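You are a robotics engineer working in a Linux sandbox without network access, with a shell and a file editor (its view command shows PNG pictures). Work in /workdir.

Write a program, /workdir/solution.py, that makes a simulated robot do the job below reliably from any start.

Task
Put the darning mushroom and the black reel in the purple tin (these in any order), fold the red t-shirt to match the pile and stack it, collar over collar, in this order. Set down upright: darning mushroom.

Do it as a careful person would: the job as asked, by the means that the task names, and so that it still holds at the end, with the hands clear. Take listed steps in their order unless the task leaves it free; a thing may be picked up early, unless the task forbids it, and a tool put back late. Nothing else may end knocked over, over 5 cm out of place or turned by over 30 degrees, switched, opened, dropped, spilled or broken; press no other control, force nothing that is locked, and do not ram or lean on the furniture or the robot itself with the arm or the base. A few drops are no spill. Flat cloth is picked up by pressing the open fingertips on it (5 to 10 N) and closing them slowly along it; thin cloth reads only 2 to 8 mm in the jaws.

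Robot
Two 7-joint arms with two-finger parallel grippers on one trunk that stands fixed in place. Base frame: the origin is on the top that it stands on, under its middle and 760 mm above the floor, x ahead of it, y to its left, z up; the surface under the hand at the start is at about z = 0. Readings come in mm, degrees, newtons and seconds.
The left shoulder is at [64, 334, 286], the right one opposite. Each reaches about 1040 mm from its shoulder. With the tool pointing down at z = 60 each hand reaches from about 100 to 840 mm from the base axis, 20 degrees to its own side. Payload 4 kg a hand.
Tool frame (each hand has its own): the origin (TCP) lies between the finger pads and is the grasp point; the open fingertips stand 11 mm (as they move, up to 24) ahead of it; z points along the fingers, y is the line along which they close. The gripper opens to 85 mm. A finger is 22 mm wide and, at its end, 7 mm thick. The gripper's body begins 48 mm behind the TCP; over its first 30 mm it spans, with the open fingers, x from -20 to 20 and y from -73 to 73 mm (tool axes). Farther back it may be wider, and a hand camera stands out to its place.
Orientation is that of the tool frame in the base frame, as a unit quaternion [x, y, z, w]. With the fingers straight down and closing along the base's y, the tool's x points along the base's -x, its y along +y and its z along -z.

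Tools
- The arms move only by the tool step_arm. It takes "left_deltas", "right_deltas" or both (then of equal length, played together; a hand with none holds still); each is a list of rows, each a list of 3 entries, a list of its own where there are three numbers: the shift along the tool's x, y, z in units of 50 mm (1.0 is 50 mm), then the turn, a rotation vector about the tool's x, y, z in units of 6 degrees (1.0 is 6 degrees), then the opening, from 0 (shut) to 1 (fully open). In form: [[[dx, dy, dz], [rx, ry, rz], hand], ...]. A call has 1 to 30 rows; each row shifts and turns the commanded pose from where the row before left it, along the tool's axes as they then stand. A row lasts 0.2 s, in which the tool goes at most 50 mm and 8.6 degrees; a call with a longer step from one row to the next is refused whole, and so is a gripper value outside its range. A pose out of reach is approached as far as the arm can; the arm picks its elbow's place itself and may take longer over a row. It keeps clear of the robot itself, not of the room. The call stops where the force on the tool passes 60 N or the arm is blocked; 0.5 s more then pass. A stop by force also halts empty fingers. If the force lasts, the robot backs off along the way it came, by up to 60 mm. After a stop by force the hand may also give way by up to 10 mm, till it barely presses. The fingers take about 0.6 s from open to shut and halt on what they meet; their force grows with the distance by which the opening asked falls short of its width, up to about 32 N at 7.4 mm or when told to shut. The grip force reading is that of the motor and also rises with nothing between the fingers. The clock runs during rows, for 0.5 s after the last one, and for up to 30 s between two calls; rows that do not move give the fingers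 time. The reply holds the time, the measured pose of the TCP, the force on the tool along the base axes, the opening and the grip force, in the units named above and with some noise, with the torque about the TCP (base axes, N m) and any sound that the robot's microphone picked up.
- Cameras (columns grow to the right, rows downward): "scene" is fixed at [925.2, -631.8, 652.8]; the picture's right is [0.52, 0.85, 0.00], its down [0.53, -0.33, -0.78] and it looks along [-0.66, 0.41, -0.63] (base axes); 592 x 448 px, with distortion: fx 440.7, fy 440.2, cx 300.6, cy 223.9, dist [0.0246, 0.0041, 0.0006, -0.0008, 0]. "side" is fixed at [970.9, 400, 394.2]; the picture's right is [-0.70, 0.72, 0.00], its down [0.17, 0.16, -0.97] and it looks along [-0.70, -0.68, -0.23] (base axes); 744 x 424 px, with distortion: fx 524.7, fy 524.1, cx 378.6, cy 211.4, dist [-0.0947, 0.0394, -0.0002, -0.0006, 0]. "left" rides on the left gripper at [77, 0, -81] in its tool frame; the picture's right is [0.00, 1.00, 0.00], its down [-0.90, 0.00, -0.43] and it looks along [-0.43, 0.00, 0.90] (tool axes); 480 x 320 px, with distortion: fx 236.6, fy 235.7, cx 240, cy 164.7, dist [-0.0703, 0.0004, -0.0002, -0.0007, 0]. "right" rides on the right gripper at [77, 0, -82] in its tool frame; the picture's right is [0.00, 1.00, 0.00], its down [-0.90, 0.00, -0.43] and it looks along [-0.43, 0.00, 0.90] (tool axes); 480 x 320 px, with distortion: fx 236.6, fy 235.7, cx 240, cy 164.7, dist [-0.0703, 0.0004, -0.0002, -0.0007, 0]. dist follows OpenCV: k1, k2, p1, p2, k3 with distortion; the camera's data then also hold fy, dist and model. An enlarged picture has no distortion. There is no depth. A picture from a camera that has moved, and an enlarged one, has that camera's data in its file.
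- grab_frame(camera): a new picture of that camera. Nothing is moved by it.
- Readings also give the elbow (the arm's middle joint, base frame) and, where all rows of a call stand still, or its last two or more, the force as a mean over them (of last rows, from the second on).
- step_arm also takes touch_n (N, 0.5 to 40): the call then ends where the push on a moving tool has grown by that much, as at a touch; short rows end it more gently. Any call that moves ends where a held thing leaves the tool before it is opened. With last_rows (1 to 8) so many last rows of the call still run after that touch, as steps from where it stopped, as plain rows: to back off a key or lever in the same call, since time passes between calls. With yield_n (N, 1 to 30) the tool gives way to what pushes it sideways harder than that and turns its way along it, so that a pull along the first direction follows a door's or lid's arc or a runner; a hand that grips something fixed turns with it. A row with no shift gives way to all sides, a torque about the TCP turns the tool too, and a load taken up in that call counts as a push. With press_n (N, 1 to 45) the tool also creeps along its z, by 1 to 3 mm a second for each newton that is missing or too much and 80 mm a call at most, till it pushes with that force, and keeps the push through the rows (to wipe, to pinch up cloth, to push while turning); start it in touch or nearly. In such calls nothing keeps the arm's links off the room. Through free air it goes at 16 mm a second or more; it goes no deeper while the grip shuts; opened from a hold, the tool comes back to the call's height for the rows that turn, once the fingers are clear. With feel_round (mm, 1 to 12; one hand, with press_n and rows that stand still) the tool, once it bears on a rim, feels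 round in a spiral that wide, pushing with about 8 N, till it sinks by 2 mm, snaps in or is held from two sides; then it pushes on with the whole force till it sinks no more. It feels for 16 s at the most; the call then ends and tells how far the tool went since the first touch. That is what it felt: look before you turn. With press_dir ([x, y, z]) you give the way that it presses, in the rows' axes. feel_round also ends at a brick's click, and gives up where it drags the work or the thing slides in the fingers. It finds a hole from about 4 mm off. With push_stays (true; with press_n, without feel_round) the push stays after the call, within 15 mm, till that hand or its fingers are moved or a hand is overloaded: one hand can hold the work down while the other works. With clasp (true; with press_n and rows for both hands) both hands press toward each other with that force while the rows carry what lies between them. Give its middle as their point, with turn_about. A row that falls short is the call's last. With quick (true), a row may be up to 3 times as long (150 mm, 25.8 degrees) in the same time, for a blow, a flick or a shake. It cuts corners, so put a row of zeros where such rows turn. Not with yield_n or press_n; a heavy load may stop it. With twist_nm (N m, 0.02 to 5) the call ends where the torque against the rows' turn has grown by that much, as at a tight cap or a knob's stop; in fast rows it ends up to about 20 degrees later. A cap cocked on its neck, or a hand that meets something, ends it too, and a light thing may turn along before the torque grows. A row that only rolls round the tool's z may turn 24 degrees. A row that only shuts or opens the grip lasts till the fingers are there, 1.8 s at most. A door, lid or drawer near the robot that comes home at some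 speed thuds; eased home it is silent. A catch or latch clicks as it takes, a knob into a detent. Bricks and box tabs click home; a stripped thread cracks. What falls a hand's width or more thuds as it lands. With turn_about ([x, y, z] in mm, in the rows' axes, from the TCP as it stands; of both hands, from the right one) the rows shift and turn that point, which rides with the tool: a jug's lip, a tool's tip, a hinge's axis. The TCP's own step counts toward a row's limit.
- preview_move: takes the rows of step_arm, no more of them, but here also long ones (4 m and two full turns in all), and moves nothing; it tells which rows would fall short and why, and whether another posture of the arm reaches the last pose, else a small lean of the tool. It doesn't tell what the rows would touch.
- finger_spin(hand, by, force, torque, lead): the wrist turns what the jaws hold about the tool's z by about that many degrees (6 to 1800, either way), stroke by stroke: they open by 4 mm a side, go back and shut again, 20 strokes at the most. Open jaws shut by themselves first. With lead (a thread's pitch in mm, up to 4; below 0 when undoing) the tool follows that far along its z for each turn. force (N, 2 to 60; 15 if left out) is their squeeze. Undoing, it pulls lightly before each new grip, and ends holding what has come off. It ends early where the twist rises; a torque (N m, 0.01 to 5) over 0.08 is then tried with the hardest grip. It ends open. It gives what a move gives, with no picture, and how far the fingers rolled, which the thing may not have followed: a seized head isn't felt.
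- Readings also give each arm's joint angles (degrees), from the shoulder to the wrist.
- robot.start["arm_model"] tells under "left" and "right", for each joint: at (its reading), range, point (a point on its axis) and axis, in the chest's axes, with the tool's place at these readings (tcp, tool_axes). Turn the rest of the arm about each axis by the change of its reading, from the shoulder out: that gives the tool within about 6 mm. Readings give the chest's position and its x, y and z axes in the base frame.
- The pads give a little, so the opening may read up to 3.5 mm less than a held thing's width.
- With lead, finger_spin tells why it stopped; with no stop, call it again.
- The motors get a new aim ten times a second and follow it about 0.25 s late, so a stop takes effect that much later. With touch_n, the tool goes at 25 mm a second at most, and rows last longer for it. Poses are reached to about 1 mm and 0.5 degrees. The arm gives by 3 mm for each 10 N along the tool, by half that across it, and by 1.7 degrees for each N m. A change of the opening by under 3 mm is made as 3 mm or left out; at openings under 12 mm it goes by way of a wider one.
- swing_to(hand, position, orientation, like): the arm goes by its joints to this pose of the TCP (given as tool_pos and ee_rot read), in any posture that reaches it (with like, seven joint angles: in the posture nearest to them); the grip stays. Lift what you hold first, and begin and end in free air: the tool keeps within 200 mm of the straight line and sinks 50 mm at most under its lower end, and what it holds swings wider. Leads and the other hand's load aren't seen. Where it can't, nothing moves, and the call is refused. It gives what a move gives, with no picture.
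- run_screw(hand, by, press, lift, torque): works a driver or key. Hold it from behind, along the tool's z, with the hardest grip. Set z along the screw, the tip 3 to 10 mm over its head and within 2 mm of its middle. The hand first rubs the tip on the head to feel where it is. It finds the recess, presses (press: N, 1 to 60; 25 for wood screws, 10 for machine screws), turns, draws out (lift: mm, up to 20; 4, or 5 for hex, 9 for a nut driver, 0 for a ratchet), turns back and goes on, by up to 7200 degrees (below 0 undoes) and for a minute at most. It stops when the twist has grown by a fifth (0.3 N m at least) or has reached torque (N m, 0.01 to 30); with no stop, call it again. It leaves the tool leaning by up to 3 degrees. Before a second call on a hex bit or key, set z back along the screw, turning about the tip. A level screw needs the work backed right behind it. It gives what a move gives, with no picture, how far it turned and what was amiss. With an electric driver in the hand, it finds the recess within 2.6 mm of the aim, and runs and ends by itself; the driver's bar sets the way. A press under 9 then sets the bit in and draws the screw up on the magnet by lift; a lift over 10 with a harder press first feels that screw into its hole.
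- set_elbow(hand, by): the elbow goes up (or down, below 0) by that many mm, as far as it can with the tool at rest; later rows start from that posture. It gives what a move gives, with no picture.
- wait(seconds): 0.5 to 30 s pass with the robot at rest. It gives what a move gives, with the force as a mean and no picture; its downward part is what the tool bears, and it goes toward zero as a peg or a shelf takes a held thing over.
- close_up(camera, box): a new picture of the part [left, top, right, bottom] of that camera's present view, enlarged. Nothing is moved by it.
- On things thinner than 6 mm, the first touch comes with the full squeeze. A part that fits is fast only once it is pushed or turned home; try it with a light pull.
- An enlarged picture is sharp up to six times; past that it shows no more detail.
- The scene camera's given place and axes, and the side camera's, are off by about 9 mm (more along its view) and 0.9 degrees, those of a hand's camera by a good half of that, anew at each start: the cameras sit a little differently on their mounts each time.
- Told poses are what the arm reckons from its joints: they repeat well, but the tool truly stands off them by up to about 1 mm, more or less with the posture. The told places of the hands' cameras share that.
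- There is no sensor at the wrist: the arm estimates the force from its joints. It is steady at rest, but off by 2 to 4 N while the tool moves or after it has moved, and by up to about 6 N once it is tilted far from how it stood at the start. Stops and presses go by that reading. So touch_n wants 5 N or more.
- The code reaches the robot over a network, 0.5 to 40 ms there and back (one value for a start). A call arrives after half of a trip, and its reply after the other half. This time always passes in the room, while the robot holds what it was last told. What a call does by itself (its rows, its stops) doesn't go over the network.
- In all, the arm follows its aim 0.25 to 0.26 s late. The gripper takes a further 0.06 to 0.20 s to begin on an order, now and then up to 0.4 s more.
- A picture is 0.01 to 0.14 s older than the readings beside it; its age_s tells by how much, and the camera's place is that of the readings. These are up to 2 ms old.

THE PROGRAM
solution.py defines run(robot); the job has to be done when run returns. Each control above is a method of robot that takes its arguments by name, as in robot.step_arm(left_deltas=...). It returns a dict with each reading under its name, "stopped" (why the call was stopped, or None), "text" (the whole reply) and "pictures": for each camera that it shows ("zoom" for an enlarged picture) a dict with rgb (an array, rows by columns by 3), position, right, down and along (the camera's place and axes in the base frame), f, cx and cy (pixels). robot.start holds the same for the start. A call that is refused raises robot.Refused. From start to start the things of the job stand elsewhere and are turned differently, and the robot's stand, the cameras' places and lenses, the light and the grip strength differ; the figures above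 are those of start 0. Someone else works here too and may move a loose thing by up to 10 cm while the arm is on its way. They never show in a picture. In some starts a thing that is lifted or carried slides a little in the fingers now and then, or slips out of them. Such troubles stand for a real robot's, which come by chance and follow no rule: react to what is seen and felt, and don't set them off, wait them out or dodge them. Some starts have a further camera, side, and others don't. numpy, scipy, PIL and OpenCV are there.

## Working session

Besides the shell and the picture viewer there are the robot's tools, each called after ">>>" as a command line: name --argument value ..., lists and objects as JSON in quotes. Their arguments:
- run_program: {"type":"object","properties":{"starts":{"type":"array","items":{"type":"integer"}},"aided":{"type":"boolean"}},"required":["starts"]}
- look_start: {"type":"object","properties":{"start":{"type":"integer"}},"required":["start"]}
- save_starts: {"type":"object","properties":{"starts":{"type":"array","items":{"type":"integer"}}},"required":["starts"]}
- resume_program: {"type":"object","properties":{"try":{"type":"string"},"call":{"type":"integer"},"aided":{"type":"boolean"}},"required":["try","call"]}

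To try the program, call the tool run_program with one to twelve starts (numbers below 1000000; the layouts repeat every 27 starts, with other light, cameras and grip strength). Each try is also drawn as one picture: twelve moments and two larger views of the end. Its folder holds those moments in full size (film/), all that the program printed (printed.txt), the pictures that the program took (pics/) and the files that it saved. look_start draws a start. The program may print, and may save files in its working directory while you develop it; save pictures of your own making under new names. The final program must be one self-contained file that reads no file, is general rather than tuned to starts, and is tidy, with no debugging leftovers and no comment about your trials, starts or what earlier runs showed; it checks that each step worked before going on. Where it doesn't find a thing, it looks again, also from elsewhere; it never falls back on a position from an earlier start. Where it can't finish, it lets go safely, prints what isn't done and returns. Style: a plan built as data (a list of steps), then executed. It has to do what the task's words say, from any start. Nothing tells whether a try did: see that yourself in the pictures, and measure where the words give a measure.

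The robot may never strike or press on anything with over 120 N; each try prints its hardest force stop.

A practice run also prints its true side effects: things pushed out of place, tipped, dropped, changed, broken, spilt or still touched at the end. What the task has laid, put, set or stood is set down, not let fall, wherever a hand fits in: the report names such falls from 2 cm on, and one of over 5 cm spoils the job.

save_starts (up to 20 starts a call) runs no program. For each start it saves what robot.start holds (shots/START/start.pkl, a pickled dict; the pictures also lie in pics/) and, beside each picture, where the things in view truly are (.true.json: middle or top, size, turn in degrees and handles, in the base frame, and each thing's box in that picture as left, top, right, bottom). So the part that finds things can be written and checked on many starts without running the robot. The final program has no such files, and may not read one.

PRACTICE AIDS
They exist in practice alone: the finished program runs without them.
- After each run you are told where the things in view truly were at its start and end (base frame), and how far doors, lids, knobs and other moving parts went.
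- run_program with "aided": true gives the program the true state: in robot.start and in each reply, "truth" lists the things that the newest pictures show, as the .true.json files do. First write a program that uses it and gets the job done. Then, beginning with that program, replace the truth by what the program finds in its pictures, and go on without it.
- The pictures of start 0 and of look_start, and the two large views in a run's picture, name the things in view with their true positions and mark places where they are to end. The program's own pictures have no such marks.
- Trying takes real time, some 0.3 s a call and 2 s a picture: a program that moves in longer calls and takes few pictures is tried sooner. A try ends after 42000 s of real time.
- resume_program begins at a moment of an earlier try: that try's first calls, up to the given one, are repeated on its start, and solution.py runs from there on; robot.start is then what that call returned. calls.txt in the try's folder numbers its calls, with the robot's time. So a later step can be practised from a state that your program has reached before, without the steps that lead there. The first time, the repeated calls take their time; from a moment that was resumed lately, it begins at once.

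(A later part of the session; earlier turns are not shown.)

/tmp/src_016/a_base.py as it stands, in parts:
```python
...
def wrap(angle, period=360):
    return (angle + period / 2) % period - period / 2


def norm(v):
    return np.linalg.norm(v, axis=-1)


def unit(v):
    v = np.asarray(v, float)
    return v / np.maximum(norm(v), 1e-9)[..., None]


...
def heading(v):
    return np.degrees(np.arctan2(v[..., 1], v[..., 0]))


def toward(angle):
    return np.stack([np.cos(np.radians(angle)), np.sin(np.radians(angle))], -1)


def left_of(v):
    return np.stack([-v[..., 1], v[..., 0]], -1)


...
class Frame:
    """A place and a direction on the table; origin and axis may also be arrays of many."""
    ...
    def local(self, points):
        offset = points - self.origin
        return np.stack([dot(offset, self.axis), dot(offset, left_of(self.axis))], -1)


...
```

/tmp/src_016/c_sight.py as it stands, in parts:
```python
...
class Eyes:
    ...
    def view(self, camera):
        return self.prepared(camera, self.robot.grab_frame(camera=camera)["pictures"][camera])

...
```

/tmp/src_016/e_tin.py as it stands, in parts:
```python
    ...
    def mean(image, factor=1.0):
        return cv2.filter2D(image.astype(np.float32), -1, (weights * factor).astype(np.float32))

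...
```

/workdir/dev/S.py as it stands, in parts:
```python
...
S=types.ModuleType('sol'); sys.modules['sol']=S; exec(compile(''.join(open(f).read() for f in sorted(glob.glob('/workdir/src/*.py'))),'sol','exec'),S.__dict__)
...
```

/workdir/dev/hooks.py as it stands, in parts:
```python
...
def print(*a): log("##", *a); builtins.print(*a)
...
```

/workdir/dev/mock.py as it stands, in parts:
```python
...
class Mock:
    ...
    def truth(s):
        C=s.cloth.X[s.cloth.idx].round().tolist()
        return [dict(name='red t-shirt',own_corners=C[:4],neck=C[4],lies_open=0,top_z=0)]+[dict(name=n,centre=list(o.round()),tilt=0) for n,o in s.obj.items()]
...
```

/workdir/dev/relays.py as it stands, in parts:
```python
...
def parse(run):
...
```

View /workdir/view/b.png

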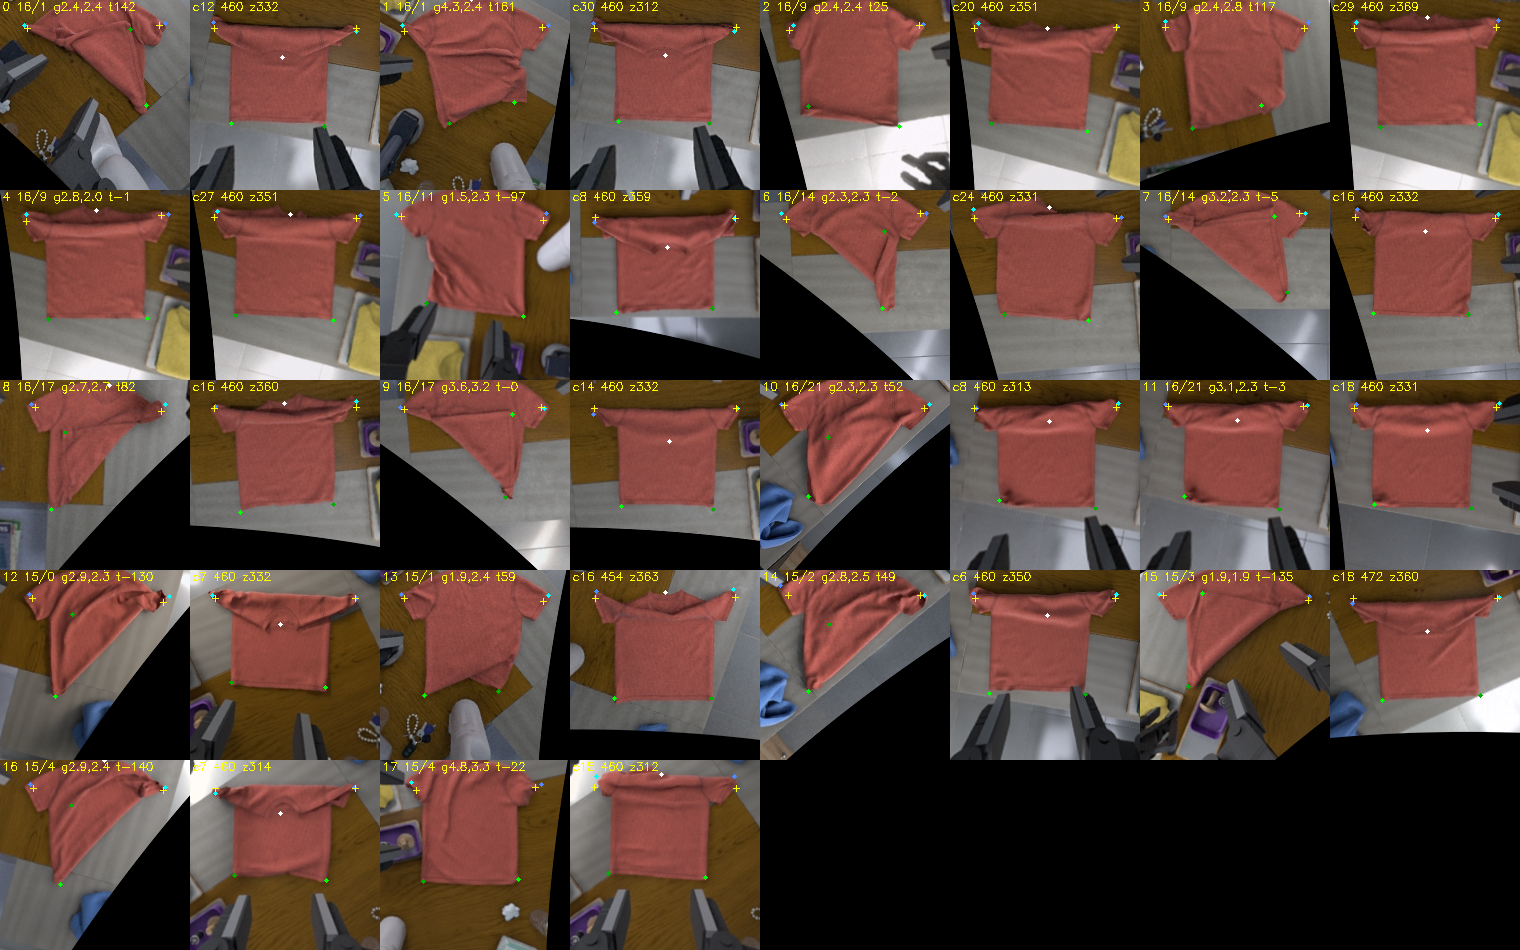

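View /workdir/view/a.png

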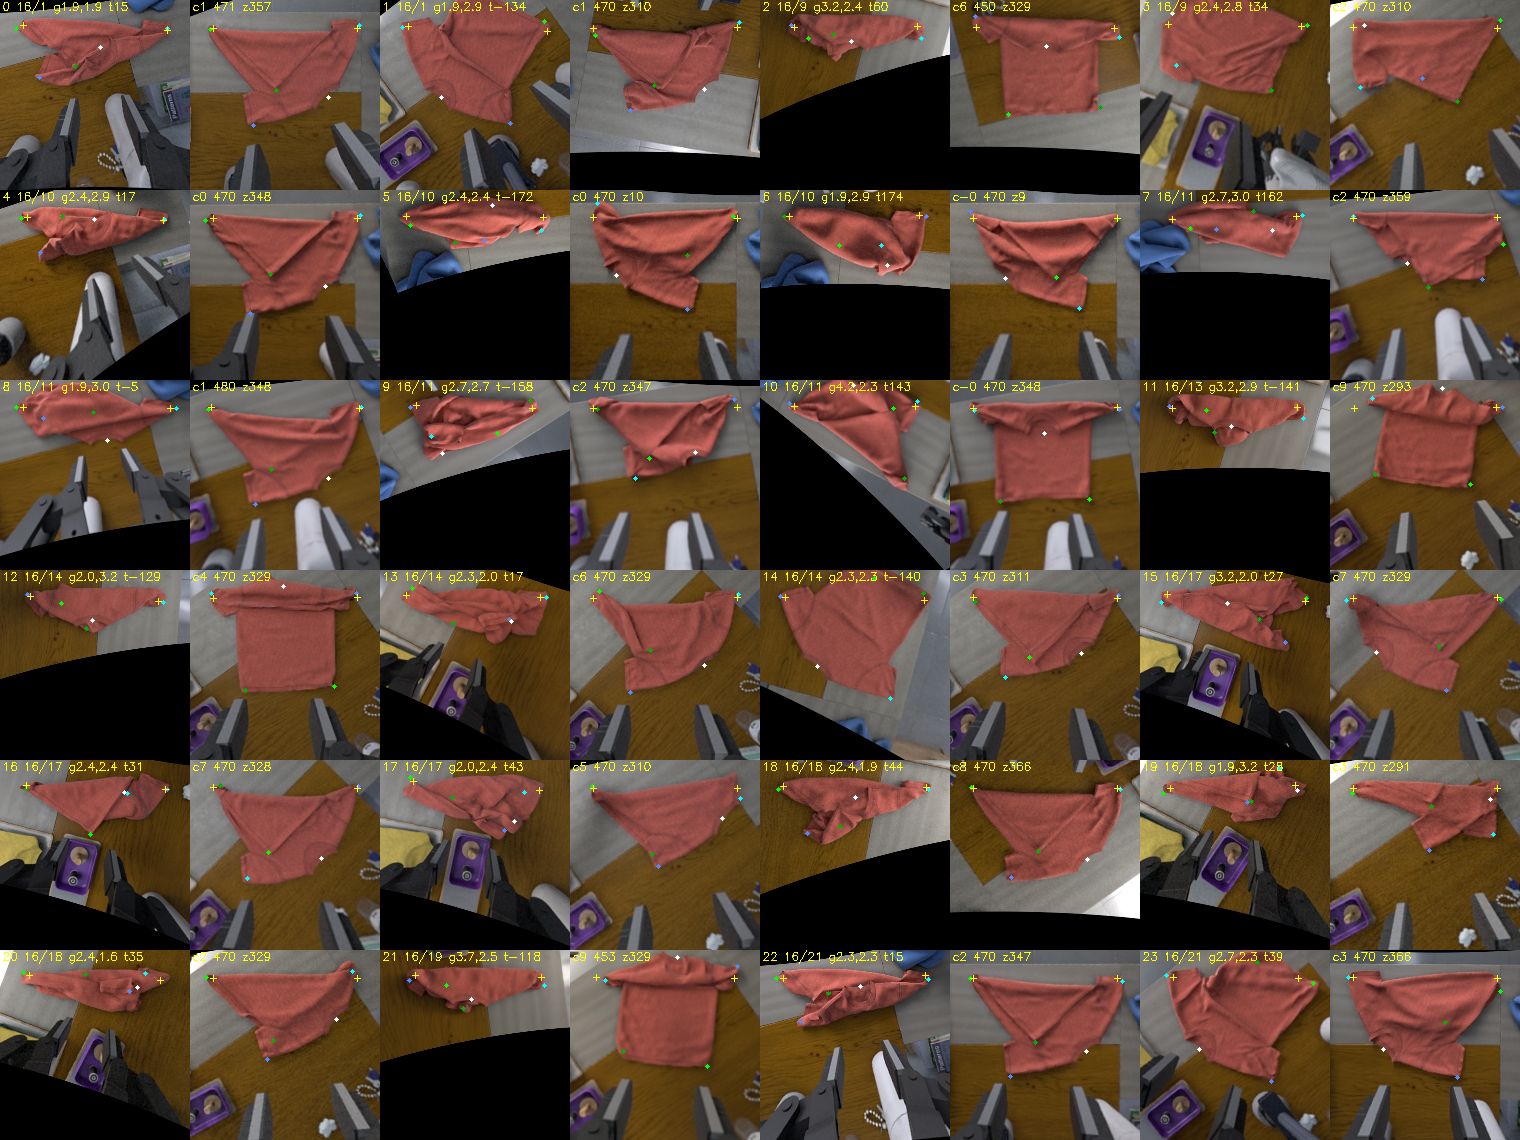

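```bash
cd /workdir; grep -n "RUN_UP\b.*=" /tmp/src_015/*.py | head -3; ls runs | sed 's/_start.*//' | uniq -c; python3 dev/relays.py 015 292; cp view/a.png view/b.png;  python3 dev/relays.py 014,013,012 292
```

```text
      1 003
      1 004
      4 005
     10 006
     10 007
      1 008
      1 009
     12 010
     12 011
      6 012
      6 013
     12 014
     12 015
     12 016
Counter({('relayings', 292): 27, (None, 470): 24, ('relayings', 339): 24, ('relayings', 460): 6, (None, 290): 4})
27
Counter()
0Traceback (most recent call last):
  File "/workdir/dev/relays.py", line 53, in <module>
    show(ims,int(os.environ.get('C',8)),.8)
    ~~~~^^^^^^^^^^^^^^^^^^^^^^^^^^^^^^^^^^^
  File "/workdir/dev/S.py", line 23, in show
    im=np.vstack([np.hstack(ims[i:i+cols]) for i in range(0,len(ims),cols)]).clip(0,255); Image.fromarray((255*(im/255.)**gamma).astype('u1')).save('/workdir/view/a.png')
       ~~~~~~~~~^^^^^^^^^^^^^^^^^^^^^^^^^^^^^^^^^^^^^^^^^^^^^^^^^^^^^^^^^^^^
    return _nx.concatenate(arrs, 0, dtype=dtype, casting=casting)
           ~~~~~~~~~~~~~~~^^^^^^^^^^^^^^^^^^^^^^^^^^^^^^^^^^^^^^^
ValueError: need at least one array to concatenate
```

View /workdir/view/b.png

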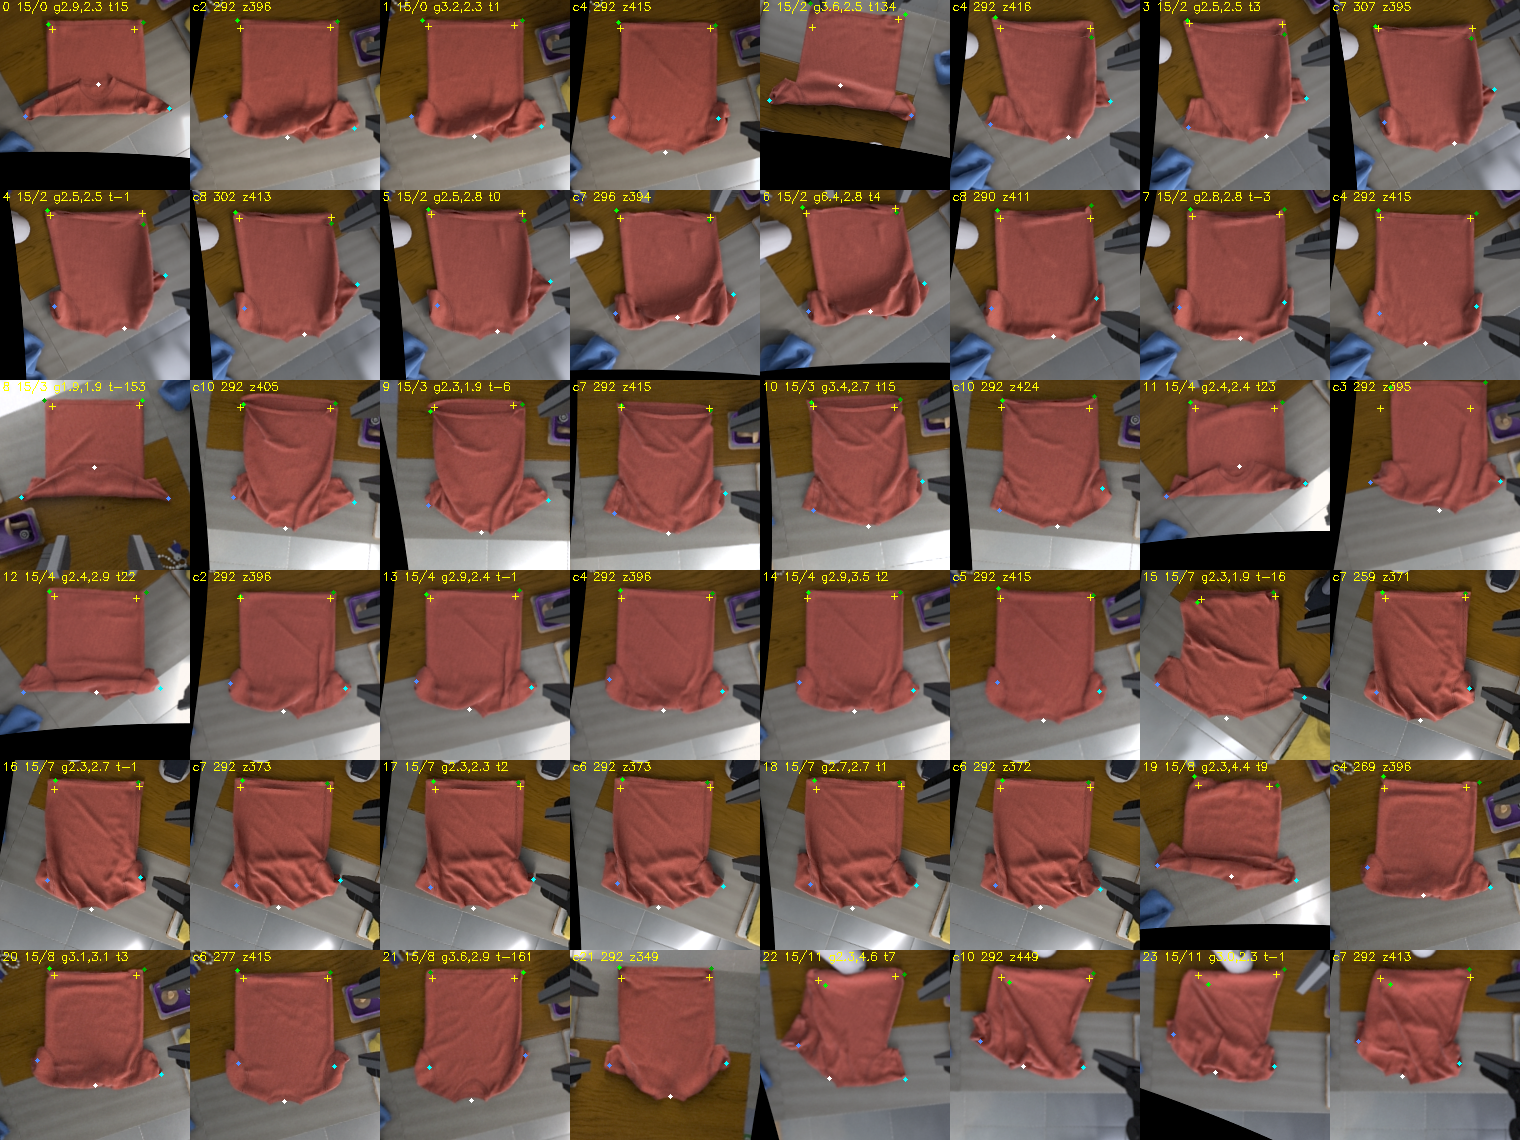

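```bash
cd /workdir; cat > /tmp/k1.py <<'EOF'
import sys; sys.path.insert(0,'/workdir/dev')
from relays import *
for run in ('015','016'):
  for i,r in enumerate([r for r in parse(run) if r['span']==292]):
    T=truth(view(r['after'])); B=truth(view(r['before']))
    e=np.array([r['end'][h][0][:2] for h in 'lr']); F=S.Frame(e.mean(0),-S.toward(r['stroke']))
    p=np.array([r['pinch'][h][0][:2] for h in 'lr'])
    top=(416+75+(100 if run=='016' else 0))
    a=np.array([top,0])-F.local(p.mean(0))
    rot=S.wrap(S.heading(e[0]-e[1])-S.heading(p[0]-p[1]))
    # pinch in the hem's own frame
    hb=S.Frame(B[:2,:2].mean(0),S.left_of(S.unit(B[1,:2]-B[0,:2]))); 
    if hb.local(B[4,:2])[0]<0: hb=S.Frame(hb.origin,-hb.axis)
    d=[np.abs(hb.local(q)-min((hb.local(c) for c in B[:2,:2]),key=lambda c:S.norm(c-hb.local(q)))) for q in p]
    L=F.local(T[:,:2])
    print(run,i,r['start'],'axis',int(S.heading(F.axis)),'approach',np.rint(a).astype(int),'rot',int(rot),'| neck',np.rint(L[4]).astype(int),'cuffw',int(abs(L[2,1]-L[3,1])),'hemw',int(S.norm(L[0]-L[1])),'| d',np.rint(d).astype(int).tolist(),'F',[r['end'][h][1].astype(int).tolist() for h in 'lr'],'z',[int(r['end'][h][0][2]) for h in 'lr'], 'yaw',[int(S.wrap(r['end'][h][0][3]-S.heading(F.axis),180)) for h in 'lr'])
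EOF
python3 /tmp/k1.py; cat /tmp/h2.py /tmp/h3.py; N=7 python3 dev/relays.py 016 292 24
```

```text
015 0 0 axis 29 approach [366  -5] rot 14 | neck [356   7] cuffw 422 hemw 323 | d [[23, 29], [17, 14]] F [[2, 0, 0], [0, 2, -1]] z [13, 14] yaw [-88, -88]
015 1 0 axis 29 approach [497  -3] rot 0 | neck [405   1] cuffw 344 hemw 315 | d [[16, 26], [18, 18]] F [[0, 0, -1], [1, 1, -1]] z [13, 14] yaw [56, -89]
015 2 2 axis -29 approach [184 -93] rot -50 | neck [356  74] cuffw 389 hemw 318 | d [[76, 16], [19, 21]] F [[1, 0, 1], [0, 0, 2]] z [15, 16] yaw [82, 82]
015 3 2 axis -29 approach [505   5] rot 3 | neck [376  94] cuffw 360 hemw 317 | d [[33, 9], [9, 7]] F [[3, 0, 1], [-3, -3, 0]] z [14, 16] yaw [63, 63]
015 4 2 axis -29 approach [485   1] rot -1 | neck [380  63] cuffw 368 hemw 316 | d [[32, 7], [17, 14]] F [[2, 0, 2], [-3, -1, 2]] z [15, 19] yaw [65, -80]
015 5 2 axis -29 approach [494   5] rot 0 | neck [326  39] cuffw 385 hemw 307 | d [[23, 9], [15, 11]] F [[0, 0, 1], [-2, -2, 0]] z [15, 17] yaw [63, -82]
015 6 2 axis -29 approach [497   3] rot 0 | neck [388  26] cuffw 341 hemw 309 | d [[13, 5], [18, 14]] F [[1, -1, 1], [-1, -3, 1]] z [13, 17] yaw [64, -81]
015 7 2 axis -29 approach [504   8] rot -3 | neck [410   1] cuffw 316 hemw 318 | d [[18, 19], [21, 7]] F [[1, -1, 0], [-2, -2, 2]] z [13, 18] yaw [55, -89]
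015 8 3 axis 50 approach [162  98] rot 26 | neck [394  -1] cuffw 393 hemw 298 | d [[19, 27], [15, 12]] F [[2, -1, 0], [1, 0, -1]] z [17, 10] yaw [-90, -55]
015 9 3 axis 40 approach [454  44] rot -7 | neck [411   9] cuffw 362 hemw 289 | d [[2, 28], [11, 14]] F [[1, -2, 0], [1, 1, -1]] z [16, 10] yaw [52, -14]
015 10 3 axis 50 approach [520 -47] rot 15 | neck [388  40] cuffw 337 hemw 299 | d [[26, 19], [14, 5]] F [[3, -1, 0], [0, 0, 0]] z [18, 9] yaw [-86, -86]
015 11 4 axis 29 approach [363   6] rot 22 | neck [333  45] cuffw 423 hemw 309 | d [[19, 25], [21, 16]] F [[1, 0, 0], [0, 2, 2]] z [14, 12] yaw [-89, -88]
015 12 4 axis 29 approach [355   0] rot 22 | neck [370  -6] cuffw 374 hemw 304 | d [[19, 33], [18, 17]] F [[0, -1, 0], [0, 1, 0]] z [13, 12] yaw [89, 89]
015 13 4 axis 29 approach [489  -2] rot -1 | neck [368  -6] cuffw 369 hemw 300 | d [[17, 17], [14, 10]] F [[-2, -1, -1], [0, 0, 1]] z [15, 12] yaw [53, 89]
015 14 4 axis 29 approach [494   8] rot 0 | neck [400  -6] cuffw 334 hemw 308 | d [[14, 19], [21, 2]] F [[-1, -2, -1], [0, 0, 1]] z [12, 12] yaw [54, 70]
015 15 7 axis 20 approach [481  11] rot -17 | neck [401 -16] cuffw 303 hemw 269 | d [[13, 5], [8, 15]] F [[0, -2, -1], [1, -1, 2]] z [15, 18] yaw [-59, 86]
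015 16 7 axis 20 approach [487   3] rot -3 | neck [391 -22] cuffw 337 hemw 276 | d [[13, 5], [29, 2]] F [[0, -2, 0], [1, 0, 0]] z [15, 16] yaw [-62, 83]
015 17 7 axis 20 approach [492  -4] rot 0 | neck [391 -22] cuffw 345 hemw 277 | d [[12, 9], [26, 5]] F [[-1, -2, -1], [2, 0, 1]] z [15, 17] yaw [-55, 89]
015 18 7 axis 20 approach [493  -5] rot 0 | neck [389 -16] cuffw 342 hemw 277 | d [[13, 7], [29, 6]] F [[0, -1, 0], [2, 0, 1]] z [14, 17] yaw [-57, 88]
015 19 8 axis 29 approach [372  48] rot 10 | neck [349  -5] cuffw 400 hemw 311 | d [[8, 25], [26, 14]] F [[1, 0, -2], [1, 2, 0]] z [13, 13] yaw [84, 67]
015 20 8 axis 29 approach [501 -12] rot 2 | neck [402  -2] cuffw 311 hemw 302 | d [[18, 26], [21, 16]] F [[1, -1, -2], [2, 1, 1]] z [12, 12] yaw [54, 54]
015 21 8 axis -130 approach [38 79] rot 19 | neck [386  16] cuffw 383 hemw 302 | d [[20, 29], [19, 7]] F [[2, -2, -1], [-1, 3, -1]] z [15, 18] yaw [89, 89]
015 22 11 axis 0 approach [551  -6] rot 2 | neck [288 -71] cuffw 339 hemw 274 | d [[1, 30], [16, 19]] F [[2, -1, 0], [-1, 1, 0]] z [12, 17] yaw [47, 82]
015 23 11 axis 0 approach [553  12] rot -2 | neck [322 -74] cuffw 330 hemw 263 | d [[9, 28], [33, 25]] F [[1, 0, 0], [1, 1, 1]] z [12, 13] yaw [45, -65]
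015 24 11 axis 0 approach [494  16] rot -5 | neck [317 -99] cuffw 334 hemw 268 | d [[5, 29], [13, 13]] F [[1, -2, -2], [-1, 4, 1]] z [10, 16] yaw [42, 77]
015 25 11 axis 0 approach [498  -4] rot 3 | neck [320 -90] cuffw 323 hemw 278 | d [[18, 25], [23, 8]] F [[0, -1, -1], [0, 2, 1]] z [12, 16] yaw [80, -65]
015 26 12 axis 50 approach [530   2] rot 6 | neck [346 -35] cuffw 282 hemw 220 | d [[25, 21], [19, 44]] F [[0, 0, -1], [0, 0, 1]] z [18, 9] yaw [-85, -85]
016 0 1 axis -20 approach [305 124] rot 45 | neck [385  15] cuffw 287 hemw 281 | d [[17, 8], [18, 6]] F [[2, -1, -1], [0, 1, 1]] z [15, 15] yaw [48, 83]
016 1 1 axis 29 approach [ 534 -165] rot 53 | neck [404  15] cuffw 303 hemw 274 | d [[15, 2], [15, 2]] F [[3, -1, 0], [0, 1, 0]] z [17, 18] yaw [-86, 59]
016 2 1 axis 29 approach [593   7] rot -3 | neck [406  -4] cuffw 314 hemw 260 | d [[15, 3], [13, 24]] F [[2, -2, 2], [0, 3, 0]] z [17, 15] yaw [-81, -81]
016 3 1 axis 29 approach [269  51] rot 19 | neck [393  19] cuffw 477 hemw 291 | d [[30, 10], [19, 8]] F [[2, -1, -1], [-2, 1, 2]] z [16, 14] yaw [85, 85]
016 4 9 axis 40 approach [563 -94] rot 63 | neck [396 -14] cuffw 353 hemw 302 | d [[10, 29], [28, 1]] F [[0, 1, 0], [1, 2, -1]] z [14, 10] yaw [53, 61]
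016 5 9 axis -150 approach [149  37] rot -9 | neck [379  34] cuffw 423 hemw 305 | d [[18, 28], [30, 3]] F [[1, 1, 1], [0, 3, 2]] z [17, 17] yaw [88, -57]
016 6 9 axis 40 approach [ 560 -112] rot 65 | neck [402  26] cuffw 289 hemw 286 | d [[5, 4], [20, 11]] F [[3, -2, -1], [1, 4, 0]] z [13, 9] yaw [57, 60]
016 7 9 axis 40 approach [579  21] rot -2 | neck [389  -1] cuffw 308 hemw 243 | d [[7, 34], [21, 12]] F [[2, 0, -1], [1, 3, -1]] z [16, 9] yaw [-88, -89]
016 8 10 axis -20 approach [348 177] rot 54 | neck [390   3] cuffw 361 hemw 262 | d [[23, 4], [20, 3]] F [[0, 0, 0], [3, 0, 2]] z [15, 18] yaw [85, 84]
016 9 10 axis -20 approach [604   5] rot 0 | neck [406  -5] cuffw 255 hemw 261 | d [[9, 11], [24, 2]] F [[1, -1, 1], [5, 3, 1]] z [12, 20] yaw [88, 54]
016 10 10 axis -20 approach [308 140] rot 39 | neck [385 -25] cuffw 233 hemw 220 | d [[21, 40], [19, 21]] F [[0, -1, 0], [2, 0, 0]] z [12, 16] yaw [81, 46]
016 11 10 axis -20 approach [605   6] rot 0 | neck [404 -35] cuffw 275 hemw 228 | d [[12, 37], [21, 31]] F [[1, 1, 0], [2, 0, 0]] z [10, 14] yaw [87, 52]
016 12 11 axis 0 approach [235   9] rot -3 | neck [390  20] cuffw 433 hemw 306 | d [[19, 32], [15, 20]] F [[1, -1, 0], [-1, 2, 0]] z [13, 17] yaw [89, 89]
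016 13 11 axis 0 approach [608 -13] rot 0 | neck [414 -13] cuffw 409 hemw 321 | d [[13, 25], [23, 20]] F [[1, 2, -1], [0, 1, -1]] z [14, 16] yaw [56, -90]
016 14 11 axis 0 approach [533 -27] rot 6 | neck [398  -5] cuffw 446 hemw 310 | d [[11, 19], [21, 18]] F [[1, -1, -2], [0, 2, 0]] z [13, 16] yaw [87, 87]
016 15 13 axis 40 approach [458  32] rot 37 | neck [397  -3] cuffw 397 hemw 319 | d [[22, 27], [13, 18]] F [[1, -1, 0], [0, 4, 1]] z [13, 10] yaw [89, 60]
016 16 14 axis 40 approach [493 -16] rot 25 | neck [391   2] cuffw 308 hemw 306 | d [[12, 24], [21, 14]] F [[4, -2, 1], [-2, 5, 0]] z [17, 12] yaw [88, 57]
016 17 14 axis 40 approach [278  38] rot 1 | neck [395  10] cuffw 471 hemw 306 | d [[16, 27], [22, 9]] F [[2, -2, -1], [-1, 1, 0]] z [17, 17] yaw [89, 89]
016 18 17 axis 40 approach [283   4] rot -5 | neck [406  22] cuffw 435 hemw 308 | d [[21, 33], [18, 17]] F [[1, -1, 2], [0, -1, -1]] z [12, 14] yaw [89, 89]
016 19 17 axis 40 approach [592  -1] rot -1 | neck [410   1] cuffw 325 hemw 282 | d [[15, 21], [19, 19]] F [[1, -3, 0], [-2, 0, 0]] z [14, 12] yaw [56, 56]
016 20 17 axis 40 approach [283   3] rot 2 | neck [393   8] cuffw 334 hemw 309 | d [[19, 31], [20, 8]] F [[3, -2, 0], [-2, 1, -1]] z [16, 13] yaw [-88, -88]
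016 21 18 axis 40 approach [528 -63] rot 57 | neck [400   8] cuffw 367 hemw 305 | d [[18, 22], [18, 8]] F [[1, 1, 3], [0, 0, -1]] z [14, 12] yaw [60, 58]
016 22 18 axis 40 approach [531 -54] rot 55 | neck [401  33] cuffw 317 hemw 258 | d [[6, 14], [15, 1]] F [[3, 1, 4], [0, 2, -1]] z [13, 13] yaw [61, 58]
016 23 19 axis 40 approach [466 -16] rot 34 | neck [392   6] cuffw 340 hemw 301 | d [[1, 31], [22, 21]] F [[2, -2, -2], [-1, 1, 2]] z [16, 11] yaw [-87, 58]
016 24 21 axis -20 approach [329 114] rot 45 | neck [402   5] cuffw 373 hemw 263 | d [[6, 11], [14, 10]] F [[1, -4, 0], [1, 6, 2]] z [15, 17] yaw [51, 51]
016 25 21 axis -20 approach [586  15] rot -2 | neck [400   0] cuffw 300 hemw 273 | d [[4, 2], [26, 11]] F [[1, -1, 1], [1, 0, -1]] z [15, 15] yaw [53, 88]
016 26 21 axis -20 approach [593 -11] rot 0 | neck [407 -10] cuffw 393 hemw 279 | d [[12, 15], [32, 0]] F [[1, -2, 0], [1, 0, 2]] z [13, 15] yaw [89, 89]
016 27 22 axis -20 approach [293 168] rot 54 | neck [406  16] cuffw 394 hemw 276 | d [[12, 9], [19, 6]] F [[0, 0, -1], [0, 1, 3]] z [14, 15] yaw [51, 85]
016 28 22 axis -20 approach [587  -1] rot 0 | neck [412  19] cuffw 342 hemw 281 | d [[9, 11], [19, 3]] F [[1, 1, 1], [-1, 0, 3]] z [16, 17] yaw [-87, -88]
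016 29 23 axis -20 approach [306 160] rot 51 | neck [389  55] cuffw 388 hemw 280 | d [[17, 3], [10, 19]] F [[1, 0, 0], [2, 1, -1]] z [14, 16] yaw [47, 82]
016 30 23 axis -20 approach [591  -9] rot -2 | neck [397  21] cuffw 315 hemw 291 | d [[15, 17], [23, 6]] F [[0, 2, 0], [2, 1, -2]] z [13, 18] yaw [-86, -87]
import sys; sys.path.insert(0,'/workdir/dev')
from t_place import *
def setup2(i,run='014'):
    st=pickle.load(open(f'/workdir/shots/{i}/start.pkl','rb')); pl=S.Planner(st); r=f'/workdir/runs/{run}_start{i}'
    N=pickle.load(open(r+'/desk.note','rb')); d=S.Desk.__new__(S.Desk); d.eyes=types.SimpleNamespace(planner=pl,arms=None); d.pile=S.Frame(*N['pile']); d.pile_size=N['size']
    d.sheet=S.Sheet(N['corner']+800,800,4.); d.clearances=N['clear'].astype('f4'); d.places=N['places']; pl.heights=d.heights; return d,S.ClothHands(d.eyes)
if __name__=='__main__':
  d,H=setup2(int(sys.argv[1])); P=S.Placer.__new__(S.Placer); P.desk,P.hands,P.planner=d,H,H.planner
  ys=np.arange(-330,121,30); print('          ',*['%5d'%y for y in ys])
  for a in range(-60,61,15):
    for x in map(int,sys.argv[2].split(',')):
        row=[]
        for y in ys:
            fr=S.Frame(d.pile.at(x-404,y-280),S.toward(S.heading(d.pile.axis)+a)); sc=P.side_cost(fr)
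            if sc>4: row.append('    .'); continue
            m=H.choose([S.hem_move(fr,(0,0),440)],40); s=H.choose([S.stack_move(fr,(433,433),212,440,d)],40)
            row.append('%2s/%-2s'%tuple('--' if k is None else round(k.cost) for k in (m,s)))
        if any('/' in r for r in row): print('a%4d x%4d'%(a,x),*row)
import sys; sys.path.insert(0,'/tmp'); from h2 import *
for i in map(int,sys.argv[1:]):
    d,H=setup2(i); t=time.time(); P=S.Placer(d,H); print('start',i,'cpu',round(time.time()-t),'least',round(P.least_cost,1))
    a0=S.heading(d.pile.axis); I=lambda v:np.rint(v).astype(int).tolist(); D=lambda p:I(d.pile.local(p)+[404,280]); A=lambda v:I(S.wrap(S.heading(v)-a0))
    c=lambda m:m and round(m.cost,1)
    for r in sorted(P.relays,key=lambda r:P.rankings[r][0][0])[:4]:
        k,fr=P.rankings[r][0]; res=r.result(fr)
        print('  ',' '.join(f'{n[0]}{s:+d}' for n,s in r.pair),'f%+d'%r.face,'rank %.1f'%k,'shirt',D(res.origin),A(res.axis),*(('quick %.1f'%P.folding_cost(res),'side %.1f'%P.side_cost(res),c(H.choose([S.hem_move(res,[(0,73),(0,-73)],440)],99)),c(H.choose([S.stack_move(res,[(433,73),(433,-73)],212,440,d)],99))) if r.finishes else ()))
Counter({('relayings', 339): 35, ('relayings', 292): 31, (None, 470): 27, ('relayings', 460): 12, (None, 290): 4})
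31
```

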